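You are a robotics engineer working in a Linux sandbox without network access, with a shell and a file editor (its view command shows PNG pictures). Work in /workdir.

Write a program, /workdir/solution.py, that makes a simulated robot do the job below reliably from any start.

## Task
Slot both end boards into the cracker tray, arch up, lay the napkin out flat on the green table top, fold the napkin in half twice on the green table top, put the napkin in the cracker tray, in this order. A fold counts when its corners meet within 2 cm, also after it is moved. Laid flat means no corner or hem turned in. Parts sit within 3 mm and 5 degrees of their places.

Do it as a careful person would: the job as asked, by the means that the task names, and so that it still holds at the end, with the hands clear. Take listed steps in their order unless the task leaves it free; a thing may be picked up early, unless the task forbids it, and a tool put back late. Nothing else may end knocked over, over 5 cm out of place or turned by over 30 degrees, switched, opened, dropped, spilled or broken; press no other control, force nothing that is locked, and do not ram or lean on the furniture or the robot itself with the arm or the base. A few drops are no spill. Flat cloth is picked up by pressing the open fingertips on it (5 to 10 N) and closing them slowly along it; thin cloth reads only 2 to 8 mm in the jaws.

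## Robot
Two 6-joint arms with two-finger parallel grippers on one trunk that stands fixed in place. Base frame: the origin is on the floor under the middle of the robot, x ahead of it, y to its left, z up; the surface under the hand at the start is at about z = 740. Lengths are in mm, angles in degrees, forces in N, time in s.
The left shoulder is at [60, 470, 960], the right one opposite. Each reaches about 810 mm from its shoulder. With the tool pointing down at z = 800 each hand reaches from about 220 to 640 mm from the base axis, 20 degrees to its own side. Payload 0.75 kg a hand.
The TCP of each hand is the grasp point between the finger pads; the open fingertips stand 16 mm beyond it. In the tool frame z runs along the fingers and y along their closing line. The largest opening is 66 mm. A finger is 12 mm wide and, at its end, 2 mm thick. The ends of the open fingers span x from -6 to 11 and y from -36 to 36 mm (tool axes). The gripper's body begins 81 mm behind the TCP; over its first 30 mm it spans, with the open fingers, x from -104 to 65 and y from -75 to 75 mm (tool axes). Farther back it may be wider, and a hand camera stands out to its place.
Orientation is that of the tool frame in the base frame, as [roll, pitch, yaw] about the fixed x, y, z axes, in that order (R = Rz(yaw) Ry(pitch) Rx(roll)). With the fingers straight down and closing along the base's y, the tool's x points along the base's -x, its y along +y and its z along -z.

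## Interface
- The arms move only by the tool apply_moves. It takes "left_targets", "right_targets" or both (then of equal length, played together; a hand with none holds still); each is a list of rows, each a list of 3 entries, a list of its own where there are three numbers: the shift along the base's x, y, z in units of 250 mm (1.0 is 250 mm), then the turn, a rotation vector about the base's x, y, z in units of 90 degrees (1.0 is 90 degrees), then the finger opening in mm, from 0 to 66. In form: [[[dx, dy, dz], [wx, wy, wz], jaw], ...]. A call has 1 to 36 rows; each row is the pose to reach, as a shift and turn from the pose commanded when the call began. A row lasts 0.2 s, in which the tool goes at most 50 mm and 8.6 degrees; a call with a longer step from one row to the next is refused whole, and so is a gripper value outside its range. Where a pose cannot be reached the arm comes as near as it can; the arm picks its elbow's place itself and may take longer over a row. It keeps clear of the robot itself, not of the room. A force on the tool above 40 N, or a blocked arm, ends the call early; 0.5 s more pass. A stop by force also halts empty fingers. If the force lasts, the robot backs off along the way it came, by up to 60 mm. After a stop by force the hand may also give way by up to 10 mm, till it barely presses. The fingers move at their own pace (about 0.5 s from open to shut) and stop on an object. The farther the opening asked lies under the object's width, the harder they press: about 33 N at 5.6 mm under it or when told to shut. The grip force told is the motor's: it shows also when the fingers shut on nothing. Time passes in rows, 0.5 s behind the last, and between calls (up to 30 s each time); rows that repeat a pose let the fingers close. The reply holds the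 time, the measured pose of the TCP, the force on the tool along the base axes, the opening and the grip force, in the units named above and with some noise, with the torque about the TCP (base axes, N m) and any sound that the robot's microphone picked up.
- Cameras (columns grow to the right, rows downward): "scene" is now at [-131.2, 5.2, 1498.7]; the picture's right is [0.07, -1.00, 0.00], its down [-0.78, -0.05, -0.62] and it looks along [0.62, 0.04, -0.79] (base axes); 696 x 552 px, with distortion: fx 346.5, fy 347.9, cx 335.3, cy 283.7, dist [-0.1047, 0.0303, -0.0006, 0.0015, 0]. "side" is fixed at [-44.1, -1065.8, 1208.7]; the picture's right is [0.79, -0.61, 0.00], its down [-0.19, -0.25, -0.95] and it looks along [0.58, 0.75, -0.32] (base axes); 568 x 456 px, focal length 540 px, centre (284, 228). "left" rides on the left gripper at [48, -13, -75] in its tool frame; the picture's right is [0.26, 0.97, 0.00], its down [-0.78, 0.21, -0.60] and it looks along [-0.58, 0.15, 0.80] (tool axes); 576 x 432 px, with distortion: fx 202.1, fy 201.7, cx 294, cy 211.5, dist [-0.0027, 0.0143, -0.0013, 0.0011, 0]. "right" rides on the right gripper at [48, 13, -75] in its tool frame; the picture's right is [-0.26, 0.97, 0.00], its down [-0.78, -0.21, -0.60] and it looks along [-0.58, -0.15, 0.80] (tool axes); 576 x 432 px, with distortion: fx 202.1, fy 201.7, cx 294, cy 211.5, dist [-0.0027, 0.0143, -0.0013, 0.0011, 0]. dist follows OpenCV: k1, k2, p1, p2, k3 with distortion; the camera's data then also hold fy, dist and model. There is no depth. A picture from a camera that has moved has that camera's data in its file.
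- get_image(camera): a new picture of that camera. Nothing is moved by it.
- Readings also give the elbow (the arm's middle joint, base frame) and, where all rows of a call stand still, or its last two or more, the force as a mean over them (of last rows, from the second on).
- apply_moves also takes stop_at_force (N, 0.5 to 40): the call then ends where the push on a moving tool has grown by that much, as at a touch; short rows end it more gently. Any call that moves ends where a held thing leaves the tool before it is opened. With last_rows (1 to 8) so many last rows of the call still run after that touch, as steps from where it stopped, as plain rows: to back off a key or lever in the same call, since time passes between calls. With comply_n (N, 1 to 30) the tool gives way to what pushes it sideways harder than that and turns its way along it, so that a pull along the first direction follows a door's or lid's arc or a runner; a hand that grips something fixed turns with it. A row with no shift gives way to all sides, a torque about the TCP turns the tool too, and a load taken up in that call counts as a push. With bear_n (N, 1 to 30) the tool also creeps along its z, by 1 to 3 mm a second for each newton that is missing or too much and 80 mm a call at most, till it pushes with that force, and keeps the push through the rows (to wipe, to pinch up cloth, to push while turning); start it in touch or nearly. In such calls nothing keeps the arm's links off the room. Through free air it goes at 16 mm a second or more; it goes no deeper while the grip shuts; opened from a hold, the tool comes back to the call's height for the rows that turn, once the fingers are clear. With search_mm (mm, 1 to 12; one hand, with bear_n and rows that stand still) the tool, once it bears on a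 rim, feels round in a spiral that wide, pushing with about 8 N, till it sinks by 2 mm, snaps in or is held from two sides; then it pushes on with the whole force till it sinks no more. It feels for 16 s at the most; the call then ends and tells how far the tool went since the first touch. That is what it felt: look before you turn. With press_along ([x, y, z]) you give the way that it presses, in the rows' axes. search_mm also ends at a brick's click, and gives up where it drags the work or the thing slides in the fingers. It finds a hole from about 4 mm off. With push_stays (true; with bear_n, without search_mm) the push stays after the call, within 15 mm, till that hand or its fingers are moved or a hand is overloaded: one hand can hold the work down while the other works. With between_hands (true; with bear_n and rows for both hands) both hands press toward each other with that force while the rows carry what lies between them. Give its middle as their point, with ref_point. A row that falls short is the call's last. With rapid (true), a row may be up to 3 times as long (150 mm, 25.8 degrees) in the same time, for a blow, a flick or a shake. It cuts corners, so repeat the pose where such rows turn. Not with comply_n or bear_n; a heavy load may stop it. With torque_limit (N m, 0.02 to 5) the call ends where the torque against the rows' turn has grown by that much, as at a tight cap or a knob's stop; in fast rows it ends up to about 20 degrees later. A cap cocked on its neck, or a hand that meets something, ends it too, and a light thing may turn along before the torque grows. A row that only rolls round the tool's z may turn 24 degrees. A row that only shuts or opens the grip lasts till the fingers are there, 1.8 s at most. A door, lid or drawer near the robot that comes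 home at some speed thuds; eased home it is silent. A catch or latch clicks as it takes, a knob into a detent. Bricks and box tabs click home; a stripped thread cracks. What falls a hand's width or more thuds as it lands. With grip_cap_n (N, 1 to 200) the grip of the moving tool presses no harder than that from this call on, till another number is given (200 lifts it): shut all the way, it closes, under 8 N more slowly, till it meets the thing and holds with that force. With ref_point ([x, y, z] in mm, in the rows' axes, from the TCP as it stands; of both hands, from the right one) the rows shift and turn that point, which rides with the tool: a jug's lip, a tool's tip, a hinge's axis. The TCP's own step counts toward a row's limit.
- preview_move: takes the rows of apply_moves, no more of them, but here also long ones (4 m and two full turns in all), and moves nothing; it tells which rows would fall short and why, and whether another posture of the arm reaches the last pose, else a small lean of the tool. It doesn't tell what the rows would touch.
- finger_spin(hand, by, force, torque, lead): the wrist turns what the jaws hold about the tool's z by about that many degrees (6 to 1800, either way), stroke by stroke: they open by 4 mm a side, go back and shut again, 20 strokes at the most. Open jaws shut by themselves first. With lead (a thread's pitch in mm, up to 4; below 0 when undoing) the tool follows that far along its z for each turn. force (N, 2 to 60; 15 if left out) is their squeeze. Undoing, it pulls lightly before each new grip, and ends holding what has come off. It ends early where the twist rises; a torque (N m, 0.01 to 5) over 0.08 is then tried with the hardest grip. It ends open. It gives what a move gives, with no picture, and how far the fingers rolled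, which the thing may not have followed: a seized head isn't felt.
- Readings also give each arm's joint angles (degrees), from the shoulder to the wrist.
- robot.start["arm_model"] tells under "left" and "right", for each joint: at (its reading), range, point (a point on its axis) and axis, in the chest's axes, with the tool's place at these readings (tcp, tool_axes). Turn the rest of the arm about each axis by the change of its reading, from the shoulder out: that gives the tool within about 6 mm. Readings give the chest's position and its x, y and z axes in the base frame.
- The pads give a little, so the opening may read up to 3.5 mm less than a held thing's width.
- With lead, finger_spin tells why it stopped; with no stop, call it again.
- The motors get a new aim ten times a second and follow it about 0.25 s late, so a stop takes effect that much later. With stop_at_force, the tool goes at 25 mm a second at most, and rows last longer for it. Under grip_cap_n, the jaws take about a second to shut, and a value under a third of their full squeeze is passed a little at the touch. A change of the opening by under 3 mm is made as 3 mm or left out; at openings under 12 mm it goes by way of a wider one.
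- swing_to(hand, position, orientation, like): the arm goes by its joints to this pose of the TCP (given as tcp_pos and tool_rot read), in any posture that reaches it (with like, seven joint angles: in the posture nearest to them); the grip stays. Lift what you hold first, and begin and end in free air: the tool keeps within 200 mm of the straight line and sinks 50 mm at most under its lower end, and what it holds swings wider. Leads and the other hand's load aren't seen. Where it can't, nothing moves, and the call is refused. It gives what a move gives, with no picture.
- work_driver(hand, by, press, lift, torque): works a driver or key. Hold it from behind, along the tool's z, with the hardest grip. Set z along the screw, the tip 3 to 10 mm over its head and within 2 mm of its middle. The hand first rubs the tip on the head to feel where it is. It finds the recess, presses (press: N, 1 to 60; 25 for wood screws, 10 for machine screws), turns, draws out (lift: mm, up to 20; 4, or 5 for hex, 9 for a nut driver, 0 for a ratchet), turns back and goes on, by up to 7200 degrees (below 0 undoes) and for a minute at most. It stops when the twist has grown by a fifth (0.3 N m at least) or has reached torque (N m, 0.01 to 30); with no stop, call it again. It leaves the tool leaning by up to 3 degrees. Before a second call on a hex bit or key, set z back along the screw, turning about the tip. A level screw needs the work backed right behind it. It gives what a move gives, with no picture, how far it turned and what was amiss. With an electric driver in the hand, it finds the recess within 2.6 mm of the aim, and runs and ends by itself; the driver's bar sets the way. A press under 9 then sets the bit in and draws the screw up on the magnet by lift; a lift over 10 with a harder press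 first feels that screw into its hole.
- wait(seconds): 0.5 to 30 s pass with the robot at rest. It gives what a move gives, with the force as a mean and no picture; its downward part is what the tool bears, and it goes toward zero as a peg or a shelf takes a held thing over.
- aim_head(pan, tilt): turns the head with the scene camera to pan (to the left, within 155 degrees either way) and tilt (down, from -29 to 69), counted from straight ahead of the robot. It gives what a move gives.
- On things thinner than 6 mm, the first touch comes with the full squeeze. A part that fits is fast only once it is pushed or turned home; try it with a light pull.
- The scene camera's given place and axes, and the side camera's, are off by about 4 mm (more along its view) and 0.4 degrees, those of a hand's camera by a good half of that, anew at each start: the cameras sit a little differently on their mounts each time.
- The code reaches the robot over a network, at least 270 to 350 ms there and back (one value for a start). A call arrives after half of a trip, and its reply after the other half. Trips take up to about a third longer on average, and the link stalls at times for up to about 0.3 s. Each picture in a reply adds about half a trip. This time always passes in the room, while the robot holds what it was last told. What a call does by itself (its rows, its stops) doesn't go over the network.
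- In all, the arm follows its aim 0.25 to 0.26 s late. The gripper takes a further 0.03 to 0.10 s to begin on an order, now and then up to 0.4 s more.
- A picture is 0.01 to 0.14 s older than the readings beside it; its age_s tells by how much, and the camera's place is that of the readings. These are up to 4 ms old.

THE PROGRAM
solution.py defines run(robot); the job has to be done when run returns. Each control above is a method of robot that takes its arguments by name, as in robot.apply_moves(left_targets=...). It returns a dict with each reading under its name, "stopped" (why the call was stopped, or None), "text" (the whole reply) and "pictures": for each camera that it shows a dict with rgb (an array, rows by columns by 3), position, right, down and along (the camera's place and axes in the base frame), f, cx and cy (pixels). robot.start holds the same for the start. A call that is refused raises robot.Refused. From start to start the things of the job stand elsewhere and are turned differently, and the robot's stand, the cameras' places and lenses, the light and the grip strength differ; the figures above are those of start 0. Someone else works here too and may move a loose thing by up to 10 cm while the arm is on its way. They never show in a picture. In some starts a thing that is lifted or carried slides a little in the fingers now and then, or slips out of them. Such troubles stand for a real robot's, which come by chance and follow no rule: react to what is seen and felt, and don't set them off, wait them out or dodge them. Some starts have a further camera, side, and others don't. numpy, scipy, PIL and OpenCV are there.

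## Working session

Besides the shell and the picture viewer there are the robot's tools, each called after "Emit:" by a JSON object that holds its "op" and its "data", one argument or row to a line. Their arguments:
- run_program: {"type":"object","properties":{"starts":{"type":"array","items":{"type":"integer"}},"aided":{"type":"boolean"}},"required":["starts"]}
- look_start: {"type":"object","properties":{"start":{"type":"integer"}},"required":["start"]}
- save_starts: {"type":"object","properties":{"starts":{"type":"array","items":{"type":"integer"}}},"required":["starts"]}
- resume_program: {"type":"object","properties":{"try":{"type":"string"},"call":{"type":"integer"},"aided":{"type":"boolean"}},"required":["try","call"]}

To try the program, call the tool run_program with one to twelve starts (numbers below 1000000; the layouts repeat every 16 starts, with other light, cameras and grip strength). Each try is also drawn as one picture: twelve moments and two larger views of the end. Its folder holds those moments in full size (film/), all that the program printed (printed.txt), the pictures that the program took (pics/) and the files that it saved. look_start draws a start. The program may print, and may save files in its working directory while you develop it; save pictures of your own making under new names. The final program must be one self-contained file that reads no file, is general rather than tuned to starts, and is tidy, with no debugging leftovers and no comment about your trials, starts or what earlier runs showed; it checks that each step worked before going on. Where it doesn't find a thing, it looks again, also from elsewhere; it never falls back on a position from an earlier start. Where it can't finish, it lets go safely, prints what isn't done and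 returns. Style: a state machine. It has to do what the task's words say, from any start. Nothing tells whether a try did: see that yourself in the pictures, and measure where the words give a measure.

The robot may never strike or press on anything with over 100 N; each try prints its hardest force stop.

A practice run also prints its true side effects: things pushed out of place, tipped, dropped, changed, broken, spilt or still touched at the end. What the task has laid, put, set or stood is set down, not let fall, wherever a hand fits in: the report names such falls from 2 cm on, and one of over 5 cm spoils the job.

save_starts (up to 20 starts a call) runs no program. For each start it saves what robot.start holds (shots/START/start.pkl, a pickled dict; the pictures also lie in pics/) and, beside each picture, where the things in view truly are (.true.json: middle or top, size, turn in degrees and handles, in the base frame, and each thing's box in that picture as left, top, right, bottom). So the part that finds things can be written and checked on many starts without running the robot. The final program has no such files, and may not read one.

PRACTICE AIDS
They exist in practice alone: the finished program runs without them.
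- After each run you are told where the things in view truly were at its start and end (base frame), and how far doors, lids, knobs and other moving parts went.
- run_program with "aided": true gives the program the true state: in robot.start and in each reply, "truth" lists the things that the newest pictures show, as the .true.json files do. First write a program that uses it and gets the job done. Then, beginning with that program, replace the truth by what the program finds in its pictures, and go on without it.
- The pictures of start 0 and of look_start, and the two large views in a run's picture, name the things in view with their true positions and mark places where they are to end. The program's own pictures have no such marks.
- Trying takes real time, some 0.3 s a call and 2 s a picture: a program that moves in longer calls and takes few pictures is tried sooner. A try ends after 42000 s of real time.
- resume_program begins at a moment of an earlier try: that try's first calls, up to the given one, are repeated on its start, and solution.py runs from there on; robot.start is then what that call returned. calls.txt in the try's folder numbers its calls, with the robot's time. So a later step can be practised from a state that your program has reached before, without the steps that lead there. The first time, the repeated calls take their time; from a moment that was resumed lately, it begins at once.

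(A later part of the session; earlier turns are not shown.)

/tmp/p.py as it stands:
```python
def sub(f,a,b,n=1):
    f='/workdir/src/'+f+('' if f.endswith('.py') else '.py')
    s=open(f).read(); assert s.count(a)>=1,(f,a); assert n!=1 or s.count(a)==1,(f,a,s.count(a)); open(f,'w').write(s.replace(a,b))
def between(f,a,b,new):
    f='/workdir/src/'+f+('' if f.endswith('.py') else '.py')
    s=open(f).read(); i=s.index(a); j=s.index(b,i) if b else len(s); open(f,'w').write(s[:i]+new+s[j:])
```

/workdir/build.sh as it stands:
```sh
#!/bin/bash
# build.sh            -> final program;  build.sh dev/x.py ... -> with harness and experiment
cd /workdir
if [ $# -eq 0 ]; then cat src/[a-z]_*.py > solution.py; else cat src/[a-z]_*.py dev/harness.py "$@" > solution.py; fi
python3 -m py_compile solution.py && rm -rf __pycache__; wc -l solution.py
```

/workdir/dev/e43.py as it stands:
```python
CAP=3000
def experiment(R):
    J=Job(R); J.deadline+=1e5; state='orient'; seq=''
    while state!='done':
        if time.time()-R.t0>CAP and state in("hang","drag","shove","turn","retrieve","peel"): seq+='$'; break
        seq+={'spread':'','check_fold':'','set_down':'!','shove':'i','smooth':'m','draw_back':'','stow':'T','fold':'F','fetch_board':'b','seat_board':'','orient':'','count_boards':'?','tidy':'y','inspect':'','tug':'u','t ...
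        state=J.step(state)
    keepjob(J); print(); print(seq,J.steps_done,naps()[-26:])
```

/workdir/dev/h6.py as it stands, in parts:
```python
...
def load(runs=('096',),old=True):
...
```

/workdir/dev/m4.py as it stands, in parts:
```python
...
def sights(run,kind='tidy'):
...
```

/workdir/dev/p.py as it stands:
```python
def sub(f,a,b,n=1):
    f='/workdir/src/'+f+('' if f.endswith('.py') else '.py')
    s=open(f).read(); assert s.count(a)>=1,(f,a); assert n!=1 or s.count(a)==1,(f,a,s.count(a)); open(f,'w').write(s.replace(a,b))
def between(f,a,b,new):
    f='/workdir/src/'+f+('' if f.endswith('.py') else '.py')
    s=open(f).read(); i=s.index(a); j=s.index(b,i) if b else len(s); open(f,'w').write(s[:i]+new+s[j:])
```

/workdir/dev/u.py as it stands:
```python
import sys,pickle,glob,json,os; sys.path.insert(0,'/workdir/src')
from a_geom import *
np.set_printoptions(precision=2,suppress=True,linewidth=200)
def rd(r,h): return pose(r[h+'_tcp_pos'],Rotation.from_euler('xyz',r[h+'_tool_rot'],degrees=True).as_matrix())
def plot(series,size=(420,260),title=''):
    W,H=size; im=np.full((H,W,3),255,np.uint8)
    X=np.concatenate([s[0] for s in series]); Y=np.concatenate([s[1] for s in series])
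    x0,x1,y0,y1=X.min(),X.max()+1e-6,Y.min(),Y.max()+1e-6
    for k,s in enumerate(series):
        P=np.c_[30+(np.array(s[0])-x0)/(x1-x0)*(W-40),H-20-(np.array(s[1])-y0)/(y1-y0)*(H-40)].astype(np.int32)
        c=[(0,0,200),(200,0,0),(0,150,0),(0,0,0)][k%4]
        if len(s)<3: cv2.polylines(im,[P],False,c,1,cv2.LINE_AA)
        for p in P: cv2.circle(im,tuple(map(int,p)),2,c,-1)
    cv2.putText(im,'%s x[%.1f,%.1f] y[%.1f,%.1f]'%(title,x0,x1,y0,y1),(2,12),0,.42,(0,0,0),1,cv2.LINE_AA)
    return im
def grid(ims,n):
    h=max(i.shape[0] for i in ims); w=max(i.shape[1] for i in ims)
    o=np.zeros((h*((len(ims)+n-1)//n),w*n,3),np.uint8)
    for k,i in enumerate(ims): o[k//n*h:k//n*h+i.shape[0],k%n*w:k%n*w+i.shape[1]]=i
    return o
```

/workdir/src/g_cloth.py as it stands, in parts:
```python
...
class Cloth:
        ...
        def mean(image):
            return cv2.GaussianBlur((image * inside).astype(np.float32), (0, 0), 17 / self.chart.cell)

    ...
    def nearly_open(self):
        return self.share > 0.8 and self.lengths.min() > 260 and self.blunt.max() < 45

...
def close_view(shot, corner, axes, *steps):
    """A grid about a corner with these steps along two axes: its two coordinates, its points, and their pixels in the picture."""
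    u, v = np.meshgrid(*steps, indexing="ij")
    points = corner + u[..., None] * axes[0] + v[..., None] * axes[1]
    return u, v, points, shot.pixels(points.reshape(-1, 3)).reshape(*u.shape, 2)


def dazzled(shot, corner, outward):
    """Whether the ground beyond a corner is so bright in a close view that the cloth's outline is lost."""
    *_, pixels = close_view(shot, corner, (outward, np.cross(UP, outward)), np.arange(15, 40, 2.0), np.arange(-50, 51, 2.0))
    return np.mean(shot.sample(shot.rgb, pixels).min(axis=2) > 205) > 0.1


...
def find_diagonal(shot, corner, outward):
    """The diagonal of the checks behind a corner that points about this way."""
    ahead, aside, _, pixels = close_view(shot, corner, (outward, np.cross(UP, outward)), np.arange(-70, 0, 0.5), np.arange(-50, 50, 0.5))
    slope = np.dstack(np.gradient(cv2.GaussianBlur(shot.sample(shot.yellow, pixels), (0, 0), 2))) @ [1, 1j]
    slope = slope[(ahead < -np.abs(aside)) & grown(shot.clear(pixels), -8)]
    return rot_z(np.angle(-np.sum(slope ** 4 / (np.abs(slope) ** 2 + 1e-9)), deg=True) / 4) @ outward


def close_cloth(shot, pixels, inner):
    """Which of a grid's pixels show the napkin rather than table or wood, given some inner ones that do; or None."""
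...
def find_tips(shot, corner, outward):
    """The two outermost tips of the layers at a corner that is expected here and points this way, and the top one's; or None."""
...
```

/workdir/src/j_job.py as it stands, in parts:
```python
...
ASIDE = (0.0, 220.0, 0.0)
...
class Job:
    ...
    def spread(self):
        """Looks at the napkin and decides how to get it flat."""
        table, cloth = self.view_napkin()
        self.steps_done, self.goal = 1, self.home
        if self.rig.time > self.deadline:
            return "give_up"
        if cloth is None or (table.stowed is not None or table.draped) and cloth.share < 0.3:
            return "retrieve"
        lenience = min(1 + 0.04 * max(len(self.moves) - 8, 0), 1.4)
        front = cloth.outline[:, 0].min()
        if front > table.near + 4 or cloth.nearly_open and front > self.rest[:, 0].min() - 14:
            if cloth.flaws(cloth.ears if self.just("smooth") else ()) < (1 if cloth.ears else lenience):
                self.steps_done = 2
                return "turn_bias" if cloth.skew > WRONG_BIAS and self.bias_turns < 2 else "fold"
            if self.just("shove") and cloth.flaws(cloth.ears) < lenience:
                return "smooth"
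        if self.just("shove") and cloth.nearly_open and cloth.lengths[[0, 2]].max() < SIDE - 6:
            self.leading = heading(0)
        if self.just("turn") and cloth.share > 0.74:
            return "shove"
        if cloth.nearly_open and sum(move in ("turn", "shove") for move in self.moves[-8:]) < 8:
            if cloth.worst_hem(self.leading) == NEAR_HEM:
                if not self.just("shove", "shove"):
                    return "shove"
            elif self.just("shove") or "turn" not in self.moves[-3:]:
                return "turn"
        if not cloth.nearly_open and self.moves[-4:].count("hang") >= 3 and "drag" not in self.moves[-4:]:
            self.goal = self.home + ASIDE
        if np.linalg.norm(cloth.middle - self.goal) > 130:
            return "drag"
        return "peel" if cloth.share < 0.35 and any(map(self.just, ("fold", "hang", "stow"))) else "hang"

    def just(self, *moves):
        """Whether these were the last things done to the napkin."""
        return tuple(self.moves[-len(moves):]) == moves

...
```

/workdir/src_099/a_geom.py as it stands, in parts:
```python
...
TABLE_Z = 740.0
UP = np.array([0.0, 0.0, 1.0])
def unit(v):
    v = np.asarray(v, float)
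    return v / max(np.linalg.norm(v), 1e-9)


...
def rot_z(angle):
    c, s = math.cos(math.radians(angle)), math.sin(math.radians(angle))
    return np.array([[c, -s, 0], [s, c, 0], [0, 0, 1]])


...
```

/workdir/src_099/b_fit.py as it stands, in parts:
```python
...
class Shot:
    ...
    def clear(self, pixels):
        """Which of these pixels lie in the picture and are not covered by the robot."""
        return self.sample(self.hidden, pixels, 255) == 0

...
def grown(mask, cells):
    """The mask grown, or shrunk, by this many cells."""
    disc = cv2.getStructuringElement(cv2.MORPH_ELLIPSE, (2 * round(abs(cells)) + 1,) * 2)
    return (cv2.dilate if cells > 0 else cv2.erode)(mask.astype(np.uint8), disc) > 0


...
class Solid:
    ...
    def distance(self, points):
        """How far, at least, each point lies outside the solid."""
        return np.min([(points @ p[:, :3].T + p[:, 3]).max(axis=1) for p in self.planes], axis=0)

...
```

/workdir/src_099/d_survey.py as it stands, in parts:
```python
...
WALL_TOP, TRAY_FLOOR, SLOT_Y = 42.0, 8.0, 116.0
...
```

```bash
cd /workdir/dev && python3 - <<'EOF'
from p import *
sub('j_job','''            return "retrieve"
        lenience''','''            return "retrieve"
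        if np.linalg.norm(cloth.middle - self.home) > 130 and not self.just("drag", "drag", "drag"):
            return "drag"
        lenience''')
sub('j_job','''            self.goal = self.home + ASIDE
        if np.linalg.norm(cloth.middle - self.goal) > 130:
            return "drag"
''','''            self.goal = self.home + ASIDE
            return "drag"
''')
sub('g_cloth','self.blunt.max() < 45','self.blunt.max() < 58 * self.share')
EOF
cat m4.py m5.py m7.py; grep -E '=====|VIEW|cloth \[\[|SETBACK|stroke|edges|take' ../runs/099_start1201/dev.txt | sed -n '95,135p' | cut -c1-210
```

```text
from m2 import *
def sights(run,kind='tidy'):
    d='/workdir/runs/'+run; L=load_log(d); T=open(d+'/dev.txt').read().split('\n'); st=''; prev=None
    for l in T:
        m=re.search(r'===== (\w+)',l)
        if m: st=m.group(1); k0=int(l[1:].split()[0])
        if 'sight' in l and st==kind:
            k=int(l[1:].split()[0]); f=d+'/state_%d.pkl'%k0; S=pickle.load(open(f,'rb'))
            g,shot=shot_at(L,k,f); arm=getattr(g,L[k][1]['camera'])
            C=np.array([[float(v) for v in c.split(',')] for c in re.findall(r'\((-?\d+,-?\d+,-?\d+)\)',l)]); C[:,2]+=740
            p=np.array([float(v) for v in re.search(r'sight \[(.*?)\]',l).group(1).split()])
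            yield k,shot,arm,p,C,S,l
if __name__=='__main__':
    tiles=[]
    for spec in sys.argv[1:]:
        run,n=spec.split('@')
        k,shot,arm,p,C,S,l=list(sights(run))[int(n)]
        tray=S['tray']; K=C.mean(0); o=unit((K-tray[:3,3])*[1,1,0]); corner=np.r_[K[:2],TABLE_Z+TRAY_FLOOR+2+S['floor'][1]]
        u,v,pts,px=close_view(shot,corner,(o,np.cross(UP,o)),np.arange(-70,50,0.3),np.arange(-65,65,0.3))
        im=np.clip(shot.sample(shot.rgb.astype(np.float32),px),0,255).astype(np.uint8)[:,:,::-1].copy()
        def at(P): return int(((P-corner)@np.cross(UP,o)+65)/.3),int(((P-corner)@o+70)/.3)
        for P in C: cv2.circle(im,at(P),3,(255,0,0),1)
        t=find_tips(shot,corner,o)
        for j,P in enumerate([] if t is None else t): cv2.circle(im,at(P),5,(0,0,255) if j<2 else (0,160,0),2)
        cv2.putText(im,spec+' '+re.search(r'spread \d+ all \d+',l).group(0),(4,14),0,.45,(0,0,0),1)
        tiles.append(im)
    while len(tiles)%3: tiles.append(tiles[0]*0)
    cv2.imwrite('/workdir/v/a.png',np.vstack([np.hstack(tiles[i:i+3]) for i in range(0,len(tiles),3)]))
from m4 import *
def inputs(run,kind):
    """the find_tips arguments as the run had them"""
    last=None
    for k,shot,arm,p,C,S,l in sights(run,kind):
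        tray=S['tray']; K=C.mean(0)
        if kind=='tidy':
            T=open('/workdir/runs/'+run+'/dev.txt').read().split('\n'); ks=[int(x[1:].split()[0]) for x in T if '===== stow' in x and int(x[1:].split()[0])<k][-1]
            if last is None or last[0]!=ks:
                H=Haul(tray,Cloth(scene_at(run,ks)[0]).middle); corner,o=H.tail
            else: corner=np.r_[last[1],corner[2]]; o=unit(corner-H.end)
            last=(ks,p); yield shot,corner+UP*(S['floor'][1]+2),o,C,l
        else: yield shot,np.r_[p,TABLE_Z+2+S['floor'][0]],S['vars']['open_corner'],C,l
def tile(shot,corner,o0,C,name):
    o=find_diagonal(shot,corner,o0)
    ahead,aside,pts,px=close_view(shot,corner,(o,np.cross(UP,o)),np.arange(-70,40,0.5),np.arange(-65,65,0.5))
    cloth=close_cloth(shot,px,ahead<-30-np.abs(aside))
    im=np.clip(shot.sample(shot.rgb.astype(np.float32),px)*1.25,0,255).astype(np.uint8)[:,:,::-1].copy()
    im[cloth&~grown(cloth,-1)]=(255,0,0); im=cv2.resize(im,None,fx=1.6,fy=1.6)
    def at(P): return int(((P-corner)@np.cross(UP,o)+65)*3.2),int(((P-corner)@o+70)*3.2)
    t=find_tips(shot,corner,o0)
    for j,P in enumerate(t): cv2.circle(im,at(P),5,(0,0,255) if j<2 else (0,200,0),2)
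    for P in C: cv2.circle(im,at(P),2,(255,255,0),-1)
    w,*tt=spatial.distance.pdist(t)
    cv2.putText(im,'%s read %d true %d'%(name,max([w-1,*tt]),spatial.distance.pdist(C).max()),(4,im.shape[0]-6),0,.5,(255,255,255),1)
    return im
def sheet(tiles,n=3):
    while len(tiles)%n: tiles.append(tiles[0]*0)
    cv2.imwrite('/workdir/v/a.png',np.vstack([np.hstack(tiles[i:i+n]) for i in range(0,len(tiles),n)]))
if __name__=='__main__':
    tiles=[]
    for spec in sys.argv[1:]:
        run,n=spec.split('@'); shot,corner,o,C,l=list(inputs(run,'gather' if n[0]=='g' else 'tidy'))[int(n.strip('g'))]
        tiles.append(tile(shot,corner,o,C,spec[9:]))
    sheet(tiles)
from m4 import *
rows=[]
for d in sorted(glob.glob('/workdir/runs/09[4568]_*')):
    run=d.split('/')[-1]
    for kind in ('tidy','gather'):
        try:
          for n,(k,shot,arm,p,C,S,l) in enumerate(sights(run,kind)):
            if len(C)!=4: continue
            tray=S['tray']; K=C.mean(0); o=unit((K-tray[:3,3])*[1,1,0]) if kind=='tidy' else S['vars']['open_corner']
            corner=np.r_[p[:2],TABLE_Z+TRAY_FLOOR*(kind=='tidy')+2+S['floor'][kind=='tidy']]
            t=find_tips(shot,corner,o)
            if t is None: continue
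            w,*tt=spatial.distance.pdist(t); rows.append((run,kind,n,max([w-1,*tt]),w,spatial.distance.pdist(C).max(),len(t)))
        except Exception as e: print(run,kind,repr(e)[:80])
pickle.dump(rows,open('m7.pkl','wb'))
for kind in ('tidy','gather'):
    print(kind)
    for lo,hi in ((0,8),(8,11),(11,13),(13,15),(15,16),(16,17),(17,18),(18,19),(19,20),(20,23),(23,28),(28,99)):
        print('  read %2d-%2d true'%(lo,hi),sorted(round(r[5]) for r in rows if r[1]==kind and lo<=r[3]<hi))
[283 t717 r1127] VIEW (425,212,1) (400,119,3) (461,144,4) (423,205,10) top 23 open 0.26 d [12 66 72 77 89 96] stowed False near 300.0
[283 t717 r1127]    cloth [[326, 84], [468, -18], [573, 109], [431, 213]] len [174. 165. 176. 167.] blunt [ 5.  1. 10.  3.] rag [2. 7. 4. 3.] area 0.25 skew 15 flaws 19.5
[283 t717 r1127] ===== peel
[283 t717 r1127] take l [426. 174.] yaw 150 lean 0
[295 t747 r1200] ===== spread
[297 t751 r1203] VIEW (350,371,1) (390,118,2) (370,106,18) (413,406,1) top 39 open 0.39 d [ 28  72 256 266 289 304] stowed False near 300.0
[297 t751 r1203]    cloth [[334, 125], [520, 79], [517, 387], [352, 427]] len [192. 309. 169. 302.] blunt [32. 12. 17. 52.] rag [14. 13. 45. 31.] area 0.42 skew -67 flaws 17.7
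[297 t751 r1203] ===== hang
[297 t751 r1203] edges [(4.9, [521, 98], [500, 379]), (5.5, [507, 84], [500, 379]), (6.6, [521, 98], [516, 309])]
[297 t751 r1204] take l [393. 356.] yaw 93 lean 0 r [403. 142.] yaw -102 lean 40
[313 t794 r1302] ===== spread
[315 t800 r1306] VIEW (609,193,1) (572,10,2) (314,-19,17) (426,270,1) top 25 open 0.76 d [187 199 260 298 310 364] stowed False near 300.0
[315 t800 r1306]    cloth [[317, -15], [635, -66], [717, 204], [416, 302]] len [322. 282. 316. 332.] blunt [ 9. 29. 37. 35.] rag [19. 41. 25. 12.] area 0.78 skew 28 flaws 6.4
[315 t800 r1306] ===== hang
[315 t800 r1306] edges [(5.2, [329, -18], [627, -37]), (5.2, [412, 263], [324, 1]), (5.8, [679, 203], [477, 280])]
[315 t800 r1307] take l [443. 240.] yaw 71 lean 0 r [366.   7.] yaw -109 lean 5
[331 t844 r1387] ===== spread
[333 t850 r1391] VIEW (620,296,1) (558,20,1) (326,-45,22) (305,255,10) top 22 open 0.82 d [242 283 301 318 345 451] stowed False near 300.0
[333 t850 r1391]    cloth [[335, -45], [633, -44], [628, 301], [332, 297]] len [297. 346. 296. 342.] blunt [ 9. 47.  3. 22.] rag [31. 18. 18. 17.] area 0.85 skew -2 flaws 6.7
[333 t850 r1391] ===== hang
[333 t850 r1391] edges [(3.0, [638, 30], [626, 297]), (4.1, [626, 297], [328, 272]), (4.4, [626, 297], [408, 300])]
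[333 t850 r1391] take l [356. 258.] yaw 93 lean 0 r [382. -23.] yaw -87 lean 0
[348 t892 r1473] ===== draw_back
[350 t898 r1477] VIEW (514,293,1) (452,42,2) (289,-1,-161) (292,326,-119) top 20 open 0.58 d [234 255 259 330 348 404] stowed False near 300.0
[350 t898 r1477]    cloth [[280, -21], [484, -10], [520, 297], [289, 328]] len [205. 309. 234. 349.] blunt [ 9. 19.  3.  7.] rag [22. 17.  3.  7.] area 0.61 skew 8 flaws 14.1
[350 t898 r1479] stroke l [508. 281.] yaw 124 lean 18 askew by [119.  24.] r [337.  10.] yaw -133 lean 18 askew by [155. -19.]
[356 t914 r1496] ===== tug
[358 t920 r1500] VIEW (627,313,1) (573,57,1) (286,-32,5) (284,300,6) top 15 open 0.97 d [262 301 332 343 378 485] stowed False near 300.0
[358 t920 r1500]    cloth [[285, -30], [634, -32], [635, 317], [285, 313]] len [349. 350. 350. 343.] blunt [10. 56.  5. 11.] rag [37. 25.  3. 11.] area 1.01 skew 3 flaws 8.0
[358 t920 r1500] ===== spread
[359 t920 r1502] VIEW (627,313,1) (573,57,1) (286,-32,5) (284,300,6) top 15 open 0.97 d [262 301 332 343 378 485] stowed False near 300.0
[359 t920 r1502]    cloth [[285, -30], [634, -32], [635, 317], [285, 313]] len [349. 349. 350. 343.] blunt [ 9. 56.  4. 11.] rag [37. 25.  3. 11.] area 1.01 skew 2 flaws 8.0
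[359 t920 r1502] ===== drag
[359 t920 r1502] stroke l [468. 298.] yaw 157 lean 0 by [ 13. 219.]
[365 t935 r1518] ===== spread
[367 t939 r1521] VIEW (647,525,1) (581,252,1) (302,184,6) (301,518,9) top 14 open 0.97 d [281 287 334 346 386 485] stowed False near 300.0
[367 t939 r1521]    cloth [[301, 188], [642, 182], [655, 532], [303, 535]] len [341. 350. 352. 347.] blunt [10. 47.  6. 12.] rag [27. 22.  5. 11.] area 1.01 skew 4 flaws 6.8
[367 t939 r1521] ===== drag
[367 t939 r1522] stroke l [472. 314.] yaw 138 lean 0 by [  -4. -217.]
[373 t953 r1540] ===== spread
[375 t958 r1544] VIEW (583,347,1) (578,102,1) (298,-7,4) (347,327,10) top 23 open 0.82 d [237 245 300 323 338 454] stowed False near 300.0
```

```bash
cd /workdir/dev && cat > n3.py <<'EOF'
from m4 import *
out=[]; rng=np.random.default_rng(0)
for d in sorted(glob.glob('/workdir/runs/09[45689]_*')):
    run=d.split('/')[-1]
    for kind in ('tidy','gather'):
        try:
          for n,(k,shot,arm,p,C,S,l) in enumerate(sights(run,kind)):
            if len(C)!=4: continue
            tray=S['tray']; K=C.mean(0); o0=unit((K-tray[:3,3])*[1,1,0]) if kind=='tidy' else S['vars']['open_corner']
            c0=np.r_[p[:2],TABLE_Z+TRAY_FLOOR*(kind=='tidy')+2+S['floor'][kind=='tidy']]
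            for j in range(4):
                corner=c0+np.r_[rng.normal(0,4,2),0]; o=rot_z(rng.normal(0,6))@o0
                if dazzled(shot,corner,o): continue
                o=find_diagonal(shot,corner,o)
                ahead,aside,points,pixels=close_view(shot,corner,(o,np.cross(UP,o)),np.arange(-70,40,0.5),np.arange(-65,65,0.5))
                cloth=close_cloth(shot,pixels,ahead<-30-np.abs(aside))
                if cloth is None: continue
                t=find_tips(shot,corner,o); top=None if t is None or len(t)<3 else np.array([(t[2]-corner)@o,(t[2]-corner)@np.cross(UP,o)])
                out.append(dict(run=run,kind=kind,n=n,j=j,cloth=np.packbits(cloth),clear=np.packbits(shot.clear(pixels)),top=top,true=spatial.distance.pdist(C).max(),
                   C=np.c_[(C-corner)@o,(C-corner)@np.cross(UP,o)]))
        except Exception as e: print(run,kind,repr(e)[:80])
pickle.dump(out,open('n3.pkl','wb')); print(len(out))
EOF
time python3 n3.py
```

```text
094_start100 tidy EOFError('Ran out of input')
094_start100 gather EOFError('Ran out of input')
094_start101 tidy EOFError('Ran out of input')
094_start101 gather EOFError('Ran out of input')
094_start102 tidy EOFError('Ran out of input')
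094_start102 gather EOFError('Ran out of input')
094_start103 tidy EOFError('Ran out of input')
094_start103 gather EOFError('Ran out of input')
094_start104 tidy EOFError('Ran out of input')
094_start104 gather EOFError('Ran out of input')
094_start105 tidy EOFError('Ran out of input')
094_start105 gather EOFError('Ran out of input')
094_start106 tidy EOFError('Ran out of input')
094_start106 gather EOFError('Ran out of input')
094_start107 tidy EOFError('Ran out of input')
094_start107 gather EOFError('Ran out of input')
094_start96 tidy EOFError('Ran out of input')
094_start96 gather EOFError('Ran out of input')
094_start98 tidy EOFError('Ran out of input')
094_start98 gather EOFError('Ran out of input')
094_start99 tidy EOFError('Ran out of input')
094_start99 gather EOFError('Ran out of input')
728
real	2m36.441s
user	2m28.880s
sys	0m2.001s
```

```bash
cd /workdir/dev && cat > n4.py <<'EOF'
from v import *
D=pickle.load(open('n3.pkl','rb'))
ahead,aside=np.meshgrid(np.arange(-70,40,0.5),np.arange(-65,65,0.5),indexing='ij'); points=np.dstack([ahead,aside])
def un(b): return np.unpackbits(b)[:ahead.size].reshape(ahead.shape)>0
def tips(d,var):
    cloth,clear=un(d['cloth']),un(d['clear'])
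    inner=np.pad(clear[2:-2,2:-2],2)
    edge=cloth&~grown(cloth,-1)&grown(inner,-12)
    base=cloth|~grown(inner,-3) if 'h' in var else cloth
    surround=np.where(edge,cv2.GaussianBlur(base.astype(np.float32),(0,0),8),1)
    dist=np.linalg.norm(points-points[cloth][ahead[cloth].argmax()],axis=2); near=dist<55
    sharp=near&(surround<0.4)&(surround==ndimage.minimum_filter(surround,31))
    why={i:'s%.2f'%surround.flat[i] for i in np.flatnonzero(sharp)}
    for slant in (-0.65,0.65):
        i=np.where(cloth&near,ahead+slant*aside,-np.inf).argmax()
        if 'e' in var and (dist.flat[i]>25 and surround.flat[i]>0.45): i=np.where(cloth&(dist<25),ahead+slant*aside,-np.inf).argmax()
        sharp.flat[i]=True; why.setdefault(i,'x%.2f'%surround.flat[i])
    idx=np.flatnonzero(sharp); idx=idx[np.argsort(aside.flat[idx])[[0,-1]]]
    t=points.reshape(-1,2)[idx]
    w=np.linalg.norm(t[0]-t[1]); tt=[] if d['top'] is None else np.linalg.norm(t-d['top'],axis=1)
    return max([w-1,*tt]),w,[why[i]+'@%d'%dist.flat[i] for i in idx]
if __name__=='__main__':
  for var in ('','h','e','he'):
    for kind,lim in (('tidy',15),('gather',20)):
        R=[(tips(d,var),d) for d in D if d['kind']==kind]
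        fa=[(r,d) for r,d in R if r[0]>=lim and d['true']<17]; gross=[(r,d) for r,d in R if r[0]>=d['true']+14]
        ms=[(r,d) for r,d in R if r[0]<lim and d['true']>21]
        print(var or '-',kind,len(R),'good',sum(d['true']<17 for r,d in R),'false',len(fa),'gross',len(gross),'bad',sum(d['true']>21 for r,d in R),'missed',len(ms))
        if var in ('','he'):
            for r,d in gross: print('      ',d['run'],d['n'],d['j'],'read %.0f w %.0f true %.0f'%(r[0],r[1],d['true']),r[2])
EOF
time python3 n4.py
```

```text
- tidy 220 good 148 false 26 gross 14 bad 60 missed 0
       095_start108 0 1 read 29 w 30 true 12 ['x0.33@1', 's0.40@29']
       096_start126 0 0 read 28 w 29 true 13 ['s0.39@20', 's0.40@17']
       096_start130 0 2 read 32 w 33 true 10 ['s0.39@30', 'x0.41@3']
       096_start130 0 3 read 49 w 50 true 10 ['s0.37@48', 'x0.39@2']
       098_start1013 1 0 read 47 w 48 true 12 ['x0.35@1', 's0.39@47']
       098_start1013 1 2 read 47 w 48 true 12 ['x0.33@1', 's0.37@47']
       098_start1013 1 3 read 48 w 49 true 12 ['x0.33@1', 's0.38@48']
       098_start1015 2 2 read 50 w 50 true 23 ['x0.23@1', 's0.39@49']
       099_start1127 1 0 read 39 w 40 true 2 ['s0.37@39', 'x0.33@2']
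       099_start1127 1 1 read 40 w 41 true 2 ['s0.38@39', 'x0.32@2']
       099_start1127 1 2 read 39 w 40 true 2 ['s0.39@39', 'x0.30@1']
       099_start1127 1 3 read 40 w 41 true 2 ['s0.35@41', 'x0.29@1']
       099_start1129 0 0 read 45 w 46 true 15 ['s0.40@44', 'x0.40@3']
       099_start1153 1 2 read 53 w 54 true 17 ['x0.38@1', 's0.39@53']
- gather 508 good 224 false 0 gross 5 bad 184 missed 30
       094_start101 4 2 read 40 w 41 true 20 ['s0.28@34', 'x0.40@10']
       099_start1137 0 3 read 48 w 49 true 31 ['x0.49@45', 'x0.39@3']
       099_start1153 2 0 read 42 w 43 true 22 ['x0.50@42', 'x0.35@1']
       099_start1153 2 1 read 39 w 40 true 22 ['x0.49@38', 'x0.37@1']
       099_start1153 2 2 read 43 w 44 true 22 ['x0.49@42', 'x0.37@2']
h tidy 220 good 148 false 21 gross 9 bad 60 missed 0
h gather 508 good 224 false 0 gross 5 bad 184 missed 30
e tidy 220 good 148 false 26 gross 14 bad 60 missed 0
e gather 508 good 224 false 0 gross 1 bad 184 missed 30
he tidy 220 good 148 false 21 gross 9 bad 60 missed 0
       095_start108 0 1 read 29 w 30 true 12 ['x0.33@1', 's0.40@29']
       096_start126 0 0 read 28 w 29 true 13 ['s0.39@20', 's0.40@17']
       096_start130 0 2 read 32 w 33 true 10 ['s0.39@30', 'x0.41@3']
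       096_start130 0 3 read 49 w 50 true 10 ['s0.37@48', 'x0.39@2']
       098_start1013 1 0 read 47 w 48 true 12 ['x0.35@1', 's0.39@47']
       098_start1013 1 2 read 47 w 48 true 12 ['x0.33@1', 's0.37@47']
       098_start1013 1 3 read 48 w 49 true 12 ['x0.33@1', 's0.38@48']
       098_start1015 2 2 read 50 w 50 true 23 ['x0.23@1', 's0.39@49']
       099_start1153 1 2 read 53 w 54 true 17 ['x0.38@1', 's0.39@53']
he gather 508 good 224 false 0 gross 1 bad 184 missed 30
       094_start101 4 2 read 40 w 41 true 20 ['s0.28@34', 'x0.40@10']
real	0m13.623s
user	0m11.941s
sys	0m1.876s
```

```bash
cd /workdir/dev && cat > n5.py <<'EOF'
from n4 import *
rows=[]
for d in D:
    cloth,clear=un(d['cloth']),un(d['clear']); inner=np.pad(clear[2:-2,2:-2],2)
    edge=cloth&~grown(cloth,-1)&grown(inner,-12)
    surround=np.where(edge,cv2.GaussianBlur((cloth|~grown(inner,-3)).astype(np.float32),(0,0),8),1)
    fore=points[cloth][ahead[cloth].argmax()]; dist=np.linalg.norm(points-fore,axis=2)
    C=d['C']-(d['C'][d['C'][:,0].argmax()]-fore)
    for i in np.flatnonzero((dist<55)&(dist>14)&(surround<0.44)&(surround==ndimage.minimum_filter(surround,31))):
        p=points.reshape(-1,2)[i]; rows.append((d['kind'],surround.flat[i],dist.flat[i],d['true'],np.linalg.norm(C-p,axis=1).min()))
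for kind in ('tidy','gather'):
  print(kind)
  for lo,hi in ((14,22),(22,30),(30,40),(40,55)):
    for a,b in ((0,.33),(.33,.36),(.36,.38),(.38,.40),(.40,.42),(.42,.44)):
        R=[r for r in rows if r[0]==kind and lo<=r[2]<hi and a<=r[1]<b]
        print('  d',lo,hi,'s',a,b,'real',sum(r[3]>r[2]-8 for r in R),'false',sum(r[3]<=r[2]-8 for r in R),end=';' if b<.44 else '\n')
EOF
python3 n5.py | sed 's/;/\n/g'
```

```text
tidy
  d 14 22 s 0 0.33 real 0 false 0
  d 14 22 s 0.33 0.36 real 5 false 0
  d 14 22 s 0.36 0.38 real 2 false 0
  d 14 22 s 0.38 0.4 real 4 false 0
  d 14 22 s 0.4 0.42 real 8 false 0
  d 14 22 s 0.42 0.44 real 7 false 3
  d 22 30 s 0 0.33 real 2 false 0
  d 22 30 s 0.33 0.36 real 6 false 0
  d 22 30 s 0.36 0.38 real 0 false 0
  d 22 30 s 0.38 0.4 real 0 false 1
  d 22 30 s 0.4 0.42 real 1 false 6
  d 22 30 s 0.42 0.44 real 5 false 3
  d 30 40 s 0 0.33 real 3 false 0
  d 30 40 s 0.33 0.36 real 1 false 0
  d 30 40 s 0.36 0.38 real 0 false 0
  d 30 40 s 0.38 0.4 real 0 false 1
  d 30 40 s 0.4 0.42 real 0 false 11
  d 30 40 s 0.42 0.44 real 1 false 14
  d 40 55 s 0 0.33 real 2 false 0
  d 40 55 s 0.33 0.36 real 2 false 0
  d 40 55 s 0.36 0.38 real 0 false 3
  d 40 55 s 0.38 0.4 real 3 false 3
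  d 40 55 s 0.4 0.42 real 1 false 9
  d 40 55 s 0.42 0.44 real 0 false 28
gather
  d 14 22 s 0 0.33 real 37 false 0
  d 14 22 s 0.33 0.36 real 26 false 0
  d 14 22 s 0.36 0.38 real 8 false 0
  d 14 22 s 0.38 0.4 real 11 false 0
  d 14 22 s 0.4 0.42 real 14 false 0
  d 14 22 s 0.42 0.44 real 12 false 0
  d 22 30 s 0 0.33 real 34 false 0
  d 22 30 s 0.33 0.36 real 1 false 0
  d 22 30 s 0.36 0.38 real 0 false 0
  d 22 30 s 0.38 0.4 real 1 false 0
  d 22 30 s 0.4 0.42 real 1 false 0
  d 22 30 s 0.42 0.44 real 1 false 0
  d 30 40 s 0 0.33 real 38 false 1
  d 30 40 s 0.33 0.36 real 7 false 0
  d 30 40 s 0.36 0.38 real 0 false 0
  d 30 40 s 0.38 0.4 real 0 false 0
  d 30 40 s 0.4 0.42 real 0 false 0
  d 30 40 s 0.42 0.44 real 0 false 0
  d 40 55 s 0 0.33 real 4 false 0
  d 40 55 s 0.33 0.36 real 0 false 0
  d 40 55 s 0.36 0.38 real 0 false 0
  d 40 55 s 0.38 0.4 real 2 false 0
  d 40 55 s 0.4 0.42 real 2 false 0
  d 40 55 s 0.42 0.44 real 0 false 0
```

```bash
cd /workdir/dev && cat > n6.py <<'EOF'
from n4 import *
def tips2(d,lim):
    cloth,clear=un(d['cloth']),un(d['clear'])
    clear=grown(np.pad(clear[2:-2,2:-2],2),-3)
    edge=cloth&~grown(cloth,-1)&grown(clear,-9)
    surround=np.where(edge,cv2.GaussianBlur((cloth|~clear).astype(np.float32),(0,0),8),1)
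    dist=np.linalg.norm(points-points[cloth][ahead[cloth].argmax()],axis=2)
    sharp=(surround<np.select([dist<22,dist<55],[0.4,0.36]))&(surround==ndimage.minimum_filter(surround,31))
    for slant in (-0.65,0.65): sharp.flat[np.where(cloth&(dist<lim),ahead+slant*aside,-np.inf).argmax()]=True
    t=points[sharp][np.argsort(aside[sharp])[[0,-1]]]
    w=np.linalg.norm(t[0]-t[1]); tt=[] if d['top'] is None else np.linalg.norm(t-d['top'],axis=1)
    return max([w-1,*tt]),w
for L in (55,35,28):
    for kind,lim in (('tidy',15),('gather',20)):
        R=[(tips2(d,L),d) for d in D if d['kind']==kind]
        print(L,kind,'false',sum(r[0]>=lim and d['true']<17 for r,d in R),'gross',sum(r[0]>=d['true']+14 for r,d in R),'missed',sum(r[0]<lim and d['true']>21 for r,d in R), 'under',sum(r[0]<=d['true']-12 for r,d in R))
R=[(tips2(d,35),d) for d in D if d['kind']=='tidy']
for lo,hi in ((0,8),(8,11),(11,13),(13,14),(14,15),(15,16),(16,17),(17,18),(18,19),(19,20),(20,23),(23,28),(28,99)):
    print('  read %2d-%2d true'%(lo,hi),sorted(round(d['true']) for r,d in R if lo<=r[0]<hi))
EOF
python3 n6.py
```

```text
55 tidy false 15 gross 1 missed 0 under 11
55 gather false 0 gross 5 missed 30 under 41
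35 tidy false 15 gross 1 missed 4 under 15
35 gather false 0 gross 1 missed 30 under 41
28 tidy false 15 gross 1 missed 4 under 15
28 gather false 0 gross 1 missed 30 under 41
  read  0- 8 true [2, 2, 2, 2, 6, 6, 6, 6, 7, 7, 7, 7, 8, 8, 8, 8, 8, 9, 9, 9, 9, 9, 9, 9, 9, 9, 9, 9, 9, 10, 10, 10, 11, 11, 11, 11, 11, 11, 11, 11, 12, 12, 12, 12, 12, 12, 12, 12, 12, 12, 12, 12, 12, 13, 13, 15, 15, 15, 15, 15, 15, 15, 15, 16, 16, 16, 16, 21, 21, 21, 21, 42, 42, 42, 42]
  read  8-11 true [8, 8, 8, 8, 8, 8, 8, 10, 10, 10, 10, 11, 11, 11, 11, 12, 12, 12, 12, 12, 12, 12, 12, 12, 12, 12, 12, 13, 13, 13, 13, 13, 13, 13, 13, 14, 14, 14, 14, 15, 15, 15, 16, 16]
  read 11-13 true [12, 12, 12, 12, 13, 14, 14, 14, 14, 14, 14, 14, 15, 19, 19, 19, 19]
  read 13-14 true [10, 12, 14]
  read 14-15 true [12, 12, 12, 12, 12, 12]
  read 15-16 true [13, 13, 13, 16, 16, 25, 25, 25, 25]
  read 16-17 true [17, 17, 22, 22, 22, 22]
  read 17-18 true [13, 17, 17, 19]
  read 18-19 true [19, 19, 19, 23, 23, 23, 31, 31, 31]
  read 19-20 true [16, 16, 23]
  read 20-23 true [16, 16, 21, 21, 21, 21, 22, 22, 22, 22, 24, 24, 24, 24, 24, 24, 25, 31]
  read 23-28 true [23, 23, 23, 23, 24, 24, 25, 25, 25, 29, 29, 29, 29, 37, 37, 37, 37]
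  read 28-99 true [13, 36, 36, 36, 36, 43, 43, 43, 43]
```

```bash
cd /workdir/dev && python3 - <<'EOF'
from p import *
between('g_cloth','    edge = cloth & ~grown(cloth, -1) & grown(np.pad','    tips = list(points[sharp]','''    clear = grown(np.pad(shot.clear(pixels)[2:-2, 2:-2], 2), -3)
    edge = cloth & ~grown(cloth, -1) & grown(clear, -9)
    surround = np.where(edge, cv2.GaussianBlur((cloth | ~clear).astype(np.float32), (0, 0), 8), 1)
    behind = np.linalg.norm(points - points[cloth][ahead[cloth].argmax()], axis=2)
    sharp = (surround < np.select([behind < 22, behind < 55], [0.4, 0.36])) & (surround == ndimage.minimum_filter(surround, 31))
    for slant in (-0.65, 0.65):
        sharp.flat[np.where(cloth & (behind < 55), ahead + slant * aside, -np.inf).argmax()] = True
''')
EOF
grep -n "def find_tips" -A24 ../src/g_cloth.py; for r in 1137 1153 1121 1217; do echo "#### $r"; grep -E '===== (fold|aim|gather|iron|stow|tidy|peel|turn_bias)|sight|released|twisted|ironed|END|SETBACK|skew.*flaws 0' ../runs/099_start$r/dev.txt | cut -c1-175 | sed -E 's/\(-?[0-9]+,-?[0-9]+,-?[0-9]+\) ?//g; s/cloth \[\[.*\]\] //' | awk '/===== fold/{p=1} p' | grep -v '===== \(aim\|iron\)' | head -60; done
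```

```text
232:def find_tips(shot, corner, outward):
233-    """The two outermost tips of the layers at a corner that is expected here and points this way, and the top one's; or None."""
234-    if dazzled(shot, corner, outward):
235-        return np.array([corner, corner])
236-    outward = find_diagonal(shot, corner, outward)
237-    ahead, aside, points, pixels = close_view(
238-        shot, corner, (outward, np.cross(UP, outward)), np.arange(-70, 40, 0.5), np.arange(-65, 65, 0.5))
239-    cloth = close_cloth(shot, pixels, ahead < -30 - np.abs(aside))
240-    if cloth is None:
241-        return None
242-    clear = grown(np.pad(shot.clear(pixels)[2:-2, 2:-2], 2), -3)
243-    edge = cloth & ~grown(cloth, -1) & grown(clear, -9)
244-    surround = np.where(edge, cv2.GaussianBlur((cloth | ~clear).astype(np.float32), (0, 0), 8), 1)
245-    behind = np.linalg.norm(points - points[cloth][ahead[cloth].argmax()], axis=2)
246-    sharp = (surround < np.select([behind < 22, behind < 55], [0.4, 0.36])) & (surround == ndimage.minimum_filter(surround, 31))
247-    for slant in (-0.65, 0.65):
248-        sharp.flat[np.where(cloth & (behind < 55), ahead + slant * aside, -np.inf).argmax()] = True
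249-    tips = list(points[sharp][np.argsort(aside[sharp])[[0, -1]]])
250-    top = find_top_tip(shot, np.mean(tips, axis=0), outward)
251-    return np.array(tips if top is None else tips + [top])
252-
253-
254-def find_top_tip(shot, corner, outward):
255-    """The tip of the top layer at a corner: as far out as its checks follow each other in order, with no hem between; or None."""
256-    *_, points, pixels = close_view(shot, corner, (rot_z(45) @ outward, rot_z(-45) @ outward), *[np.arange(-90, 30, 1.0)] * 2)
#### 1137
[177 t460 r711] ===== fold
[187 t493 r785] released top 20 open 0.50 d [ 14  33 313 326 327 340]
[192 t517 r848] released top 24 open 0.26 d [14 17 18 25 33 37]
[201 t540 r893] twisted top 30 open 0.26 d [ 8 13 16 25 31 33]
[210 t565 r934] twisted top 30 open 0.27 d [ 3 15 16 23 25 32]
[219 t588 r978] twisted top 28 open 0.27 d [ 7 16 16 19 25 31]
[221 t595 r983] ===== gather
[223 t602 r987] sight [443.4 225.5] spread 19 all 31 top 28 open 0.27 d [ 7 16 16 19 25 31]
[225 t608 r992] ===== peel
[234 t635 r1059] released top 38 open 0.28 d [ 35  84  98 140 156 191]
[318 t864 r1387]    len [342. 347. 350. 344.] blunt [8. 4. 3. 8.] rag [2. 3. 2. 6.] area 1.03 skew 1 flaws 0.9
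[319 t864 r1389]    len [342. 346. 350. 344.] blunt [8. 4. 2. 8.] rag [2. 3. 2. 7.] area 1.03 skew 1 flaws 0.9
[319 t864 r1390] ===== fold
[329 t898 r1457] released top 28 open 0.48 d [  4  16 344 345 346 346]
[334 t922 r1515] released top 41 open 0.26 d [11 20 32 33 47 49]
[337 t927 r1520] ===== peel
[346 t956 r1571] released top 70 open 0.27 d [ 21  26  32 230 242 261]
[381 t1058 r1760] SETBACK in hang the napkin cannot be lifted
[383 t1062 r1764] released top 41 open 0.36 d [ 96 115 162 245 247 337]
[393 t1095 r1803] SETBACK in follow the hands fell short with the napkin
[393 t1095 r1803] SETBACK in hang the hands fell short with the napkin
[395 t1097 r1807] released top 35 open 0.38 d [ 76  79 187 256 257 328]
[405 t1139 r1828] SETBACK in take the right arm did not arrive
[405 t1139 r1828] SETBACK in hang the right arm did not arrive
[405 t1139 r1828] released top 35 open 0.38 d [ 76  79 187 256 257 328]
[597 t1711 r2788] released top 10 open 0.82 d [260 289 326 328 411 442]
#### 1153
[188 t418 r675] ===== fold
[198 t450 r752] released top 20 open 0.50 d [  6   7 341 343 346 348]
[203 t478 r828] released top 19 open 0.26 d [ 3  6  9 12 13 14]
[212 t501 r866] twisted top 20 open 0.27 d [3 7 7 8 8 9]
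[221 t525 r910] twisted top 20 open 0.27 d [2 4 5 7 9 9]
[230 t549 r950] twisted top 32 open 0.27 d [ 7  8  9 11 15 19]
[239 t571 r981] twisted top 32 open 0.27 d [ 6  7  9 12 15 18]
[241 t578 r986] ===== gather
[243 t585 r990] sight [431.8 245.9] spread 2 all 17 top 32 open 0.27 d [ 6  7  9 12 15 18]
[264 t626 r1077] ironed top 25 open 0.27 d [ 6  6  8  9 11 14]
[285 t667 r1158] ironed top 13 open 0.27 d [ 6  8  8  9 11 14]
[287 t672 r1162] ===== gather
[289 t679 r1167] sight [440.5 232. ] spread 4 all 13 top 13 open 0.27 d [ 6  8  8  9 11 14]
[291 t686 r1172] ===== stow
[309 t722 r1273] released top 41 open 0.25 d [ 6  7 17 17 17 19]
[311 t728 r1276] END top 41 open 0.25 d [ 6  7 17 17 17 19] [('crack', [451.0, -197.0, 761.0], -165.0, 0), ('end b', [42
[311 t728 r1276] ===== tidy
[313 t734 r1280] sight [ 518.7 -115.4] spread 2 all 17 top 41 open 0.25 d [ 6  7 17 17 17 19]
[314 t740 r1283] END top 41 open 0.25 d [ 6  7 17 17 17 19] [('crack', [451.0, -197.0, 761.0], -165.0, 0), ('end b', [42
[325 t771 r1366] released top 62 open 0.28 d [ 75 141 196 216 226 275]
[327 t777 r1370] ===== peel
[336 t800 r1403] released top 62 open 0.26 d [ 86 148 165 180 198 235]
[489 t1237 r2233] released top 10 open 0.75 d [259 282 327 335 423 431]
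[507 t1285 r2276]    len [350. 344. 339. 342.] blunt [3. 5. 3. 2.] rag [2. 5. 4. 2.] area 1.02 skew -4 flaws 0.8
[507 t1285 r2277] ===== fold
[517 t1316 r2356] released top 20 open 0.50 d [  1   9 340 340 345 345]
[522 t1340 r2414] released top 23 open 0.26 d [ 3  7  8 24 25 25]
[531 t1363 r2452] twisted top 19 open 0.26 d [ 3  8  9 18 18 19]
[540 t1387 r2492] twisted top 21 open 0.27 d [ 5  7  9 16 16 17]
[549 t1410 r2530] twisted top 21 open 0.26 d [ 9 12 13 13 20 22]
[551 t1417 r2534] ===== gather
[553 t1424 r2538] sight [451.9 241.1] spread 18 all 24 top 21 open 0.26 d [ 9 12 13 13 20 22]
[574 t1464 r2623] ironed top 22 open 0.27 d [ 9 10 11 13 18 20]
[595 t1504 r2700] ironed top 16 open 0.27 d [ 8  9 10 12 13 16]
[604 t1526 r2727] twisted top 16 open 0.27 d [ 7  9 11 11 13 15]
[606 t1532 r2731] ===== gather
[608 t1538 r2735] sight [395.7 213.7] spread 5 all 17 top 16 open 0.27 d [ 7  9 11 11 13 15]
[610 t1545 r2740] ===== stow
[639 t1594 r2877] released top 32 open 0.26 d [ 5  9 13 14 15 17]
[641 t1599 r2881] END top 32 open 0.26 d [ 5  9 13 14 15 17] [('crack', [455.0, -201.0, 761.0], -164.0, 0), ('end b', [4
[641 t1599 r2881] ===== tidy
[643 t1606 r2884] sight [ 497.6 -118.7] spread 0 all 54 top 32 open 0.26 d [ 5  9 13 14 15 17]
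[644 t1612 r2887] END top 32 open 0.26 d [ 5  9 13 14 15 17] [('crack', [455.0, -201.0, 761.0], -164.0, 0), ('end b', [4
[655 t1639 r2952] released top 49 open 0.29 d [ 93 118 183 184 209 209]
[657 t1645 r2957] ===== peel
[666 t1673 r3012] released top 46 open 0.27 d [ 47  98 112 145 153 184]
#### 1121
[347 t881 r1183] ===== fold
[357 t912 r1248] released top 24 open 0.50 d [  6  10 340 340 344 344]
[362 t936 r1306] released top 19 open 0.27 d [ 4  7 10 19 26 28]
[371 t958 r1345] twisted top 18 open 0.27 d [ 4  7  9 15 21 23]
[380 t981 r1383] twisted top 19 open 0.27 d [ 3  7  9 14 20 22]
[389 t1004 r1415] twisted top 19 open 0.27 d [ 3  6  8 12 17 19]
[398 t1026 r1448] twisted top 19 open 0.27 d [ 3  7  9 12 17 18]
[400 t1032 r1452] ===== gather
[402 t1039 r1455] sight [429.7 236.6] spread 10 all 15 top 19 open 0.27 d [ 3  7  9 12 17 18]
[423 t1080 r1547] ironed top 14 open 0.27 d [ 4  6  8 13 19 19]
[444 t1120 r1616] ironed top 15 open 0.27 d [ 4  5  7 14 19 19]
[446 t1126 r1620] ===== gather
[448 t1132 r1624] sight [444.5 207.2] spread 4 all 14 top 15 open 0.27 d [ 4  5  7 14 19 19]
[450 t1138 r1629] ===== stow
[469 t1175 r1737] released top 35 open 0.24 d [ 3  8 11 14 18 19]
[471 t1180 r1740] END top 35 open 0.24 d [ 3  8 11 14 18 19] [('crack', [454.0, -197.0, 761.0], -165.0, 0), ('end b', [42
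[471 t1180 r1740] ===== tidy
[473 t1186 r1744] sight [ 524.8 -109.7] spread 3 all 12 top 35 open 0.24 d [ 3  8 11 14 18 19]
[474 t1193 r1747] END top 35 open 0.24 d [ 3  8 11 14 18 19] [('crack', [454.0, -197.0, 761.0], -165.0, 0), ('end b', [42
#### 1217
[216 t561 r885] ===== fold
[226 t593 r950] released top 22 open 0.50 d [  4   8 338 341 345 348]
[231 t621 r1025] released top 25 open 0.27 d [ 4 17 19 22 24 26]
[240 t643 r1071] twisted top 21 open 0.27 d [ 3 15 18 18 19 21]
[249 t667 r1112] twisted top 21 open 0.27 d [ 4 14 15 15 17 18]
[258 t690 r1148] twisted top 25 open 0.26 d [ 3 11 15 16 17 18]
[267 t712 r1181] twisted top 28 open 0.27 d [ 4  6 12 15 16 20]
[276 t734 r1209] twisted top 27 open 0.26 d [ 4  7 12 15 16 20]
[278 t740 r1214] ===== gather
[280 t748 r1219] sight [424.2 243.8] spread 2 all 1 top 27 open 0.26 d [ 4  7 12 15 16 20]
[301 t789 r1297] ironed top 17 open 0.27 d [ 4  6 13 16 16 19]
[322 t829 r1367] ironed top 15 open 0.27 d [ 4  5 12 15 15 18]
[324 t835 r1371] ===== gather
[326 t841 r1375] sight [455.6 229.2] spread 2 all 16 top 15 open 0.27 d [ 4  5 12 15 15 18]
[328 t848 r1380] ===== stow
[346 t885 r1482] released top 33 open 0.26 d [ 3  5 19 20 21 21]
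[348 t891 r1486] END top 33 open 0.26 d [ 3  5 19 20 21 21] [('crack', [452.0, -193.0, 761.0], -166.0, 0), ('end b', [423
[348 t891 r1486] ===== tidy
[350 t897 r1489] sight [ 510.3 -102.4] spread 3 all 3 top 33 open 0.26 d [ 3  5 19 20 21 21]
[351 t903 r1492] END top 33 open 0.26 d [ 3  5 19 20 21 21] [('crack', [452.0, -193.0, 761.0], -166.0, 0), ('end b', [423
```

```bash
cd /workdir && ./build.sh dev/trace.py dev/e43.py && cd dev && timeout 500 python3 dry4.py 2>&1 | tail -8 | cut -c1-300; cd .. && cp -r src src_100
```

```text
3221 solution.py
orient; spread; turn bias; spread; fold; check fold; aim; check fold; aim; check fold; aim; check fold; gather; check fold; iron; check fold; iron; check fold; gather; check fold; stow; inspect; The napkin is not all in the tray; laying it out again.
spread; peel; spread; hang; spread; calls 167 sim 363 real 18

 113 lines; ['[11 t28 r7] lay end [350. 194.] line 90 travel [-1.  0.] run 225', '[159 t341 r17] lay end [590. 206.] line 80 travel [ 1.  -0.2] run 360  l [581. 359.] yaw -100 lean 0 r [530.  65.] yaw -100 lean 40 askew']
```

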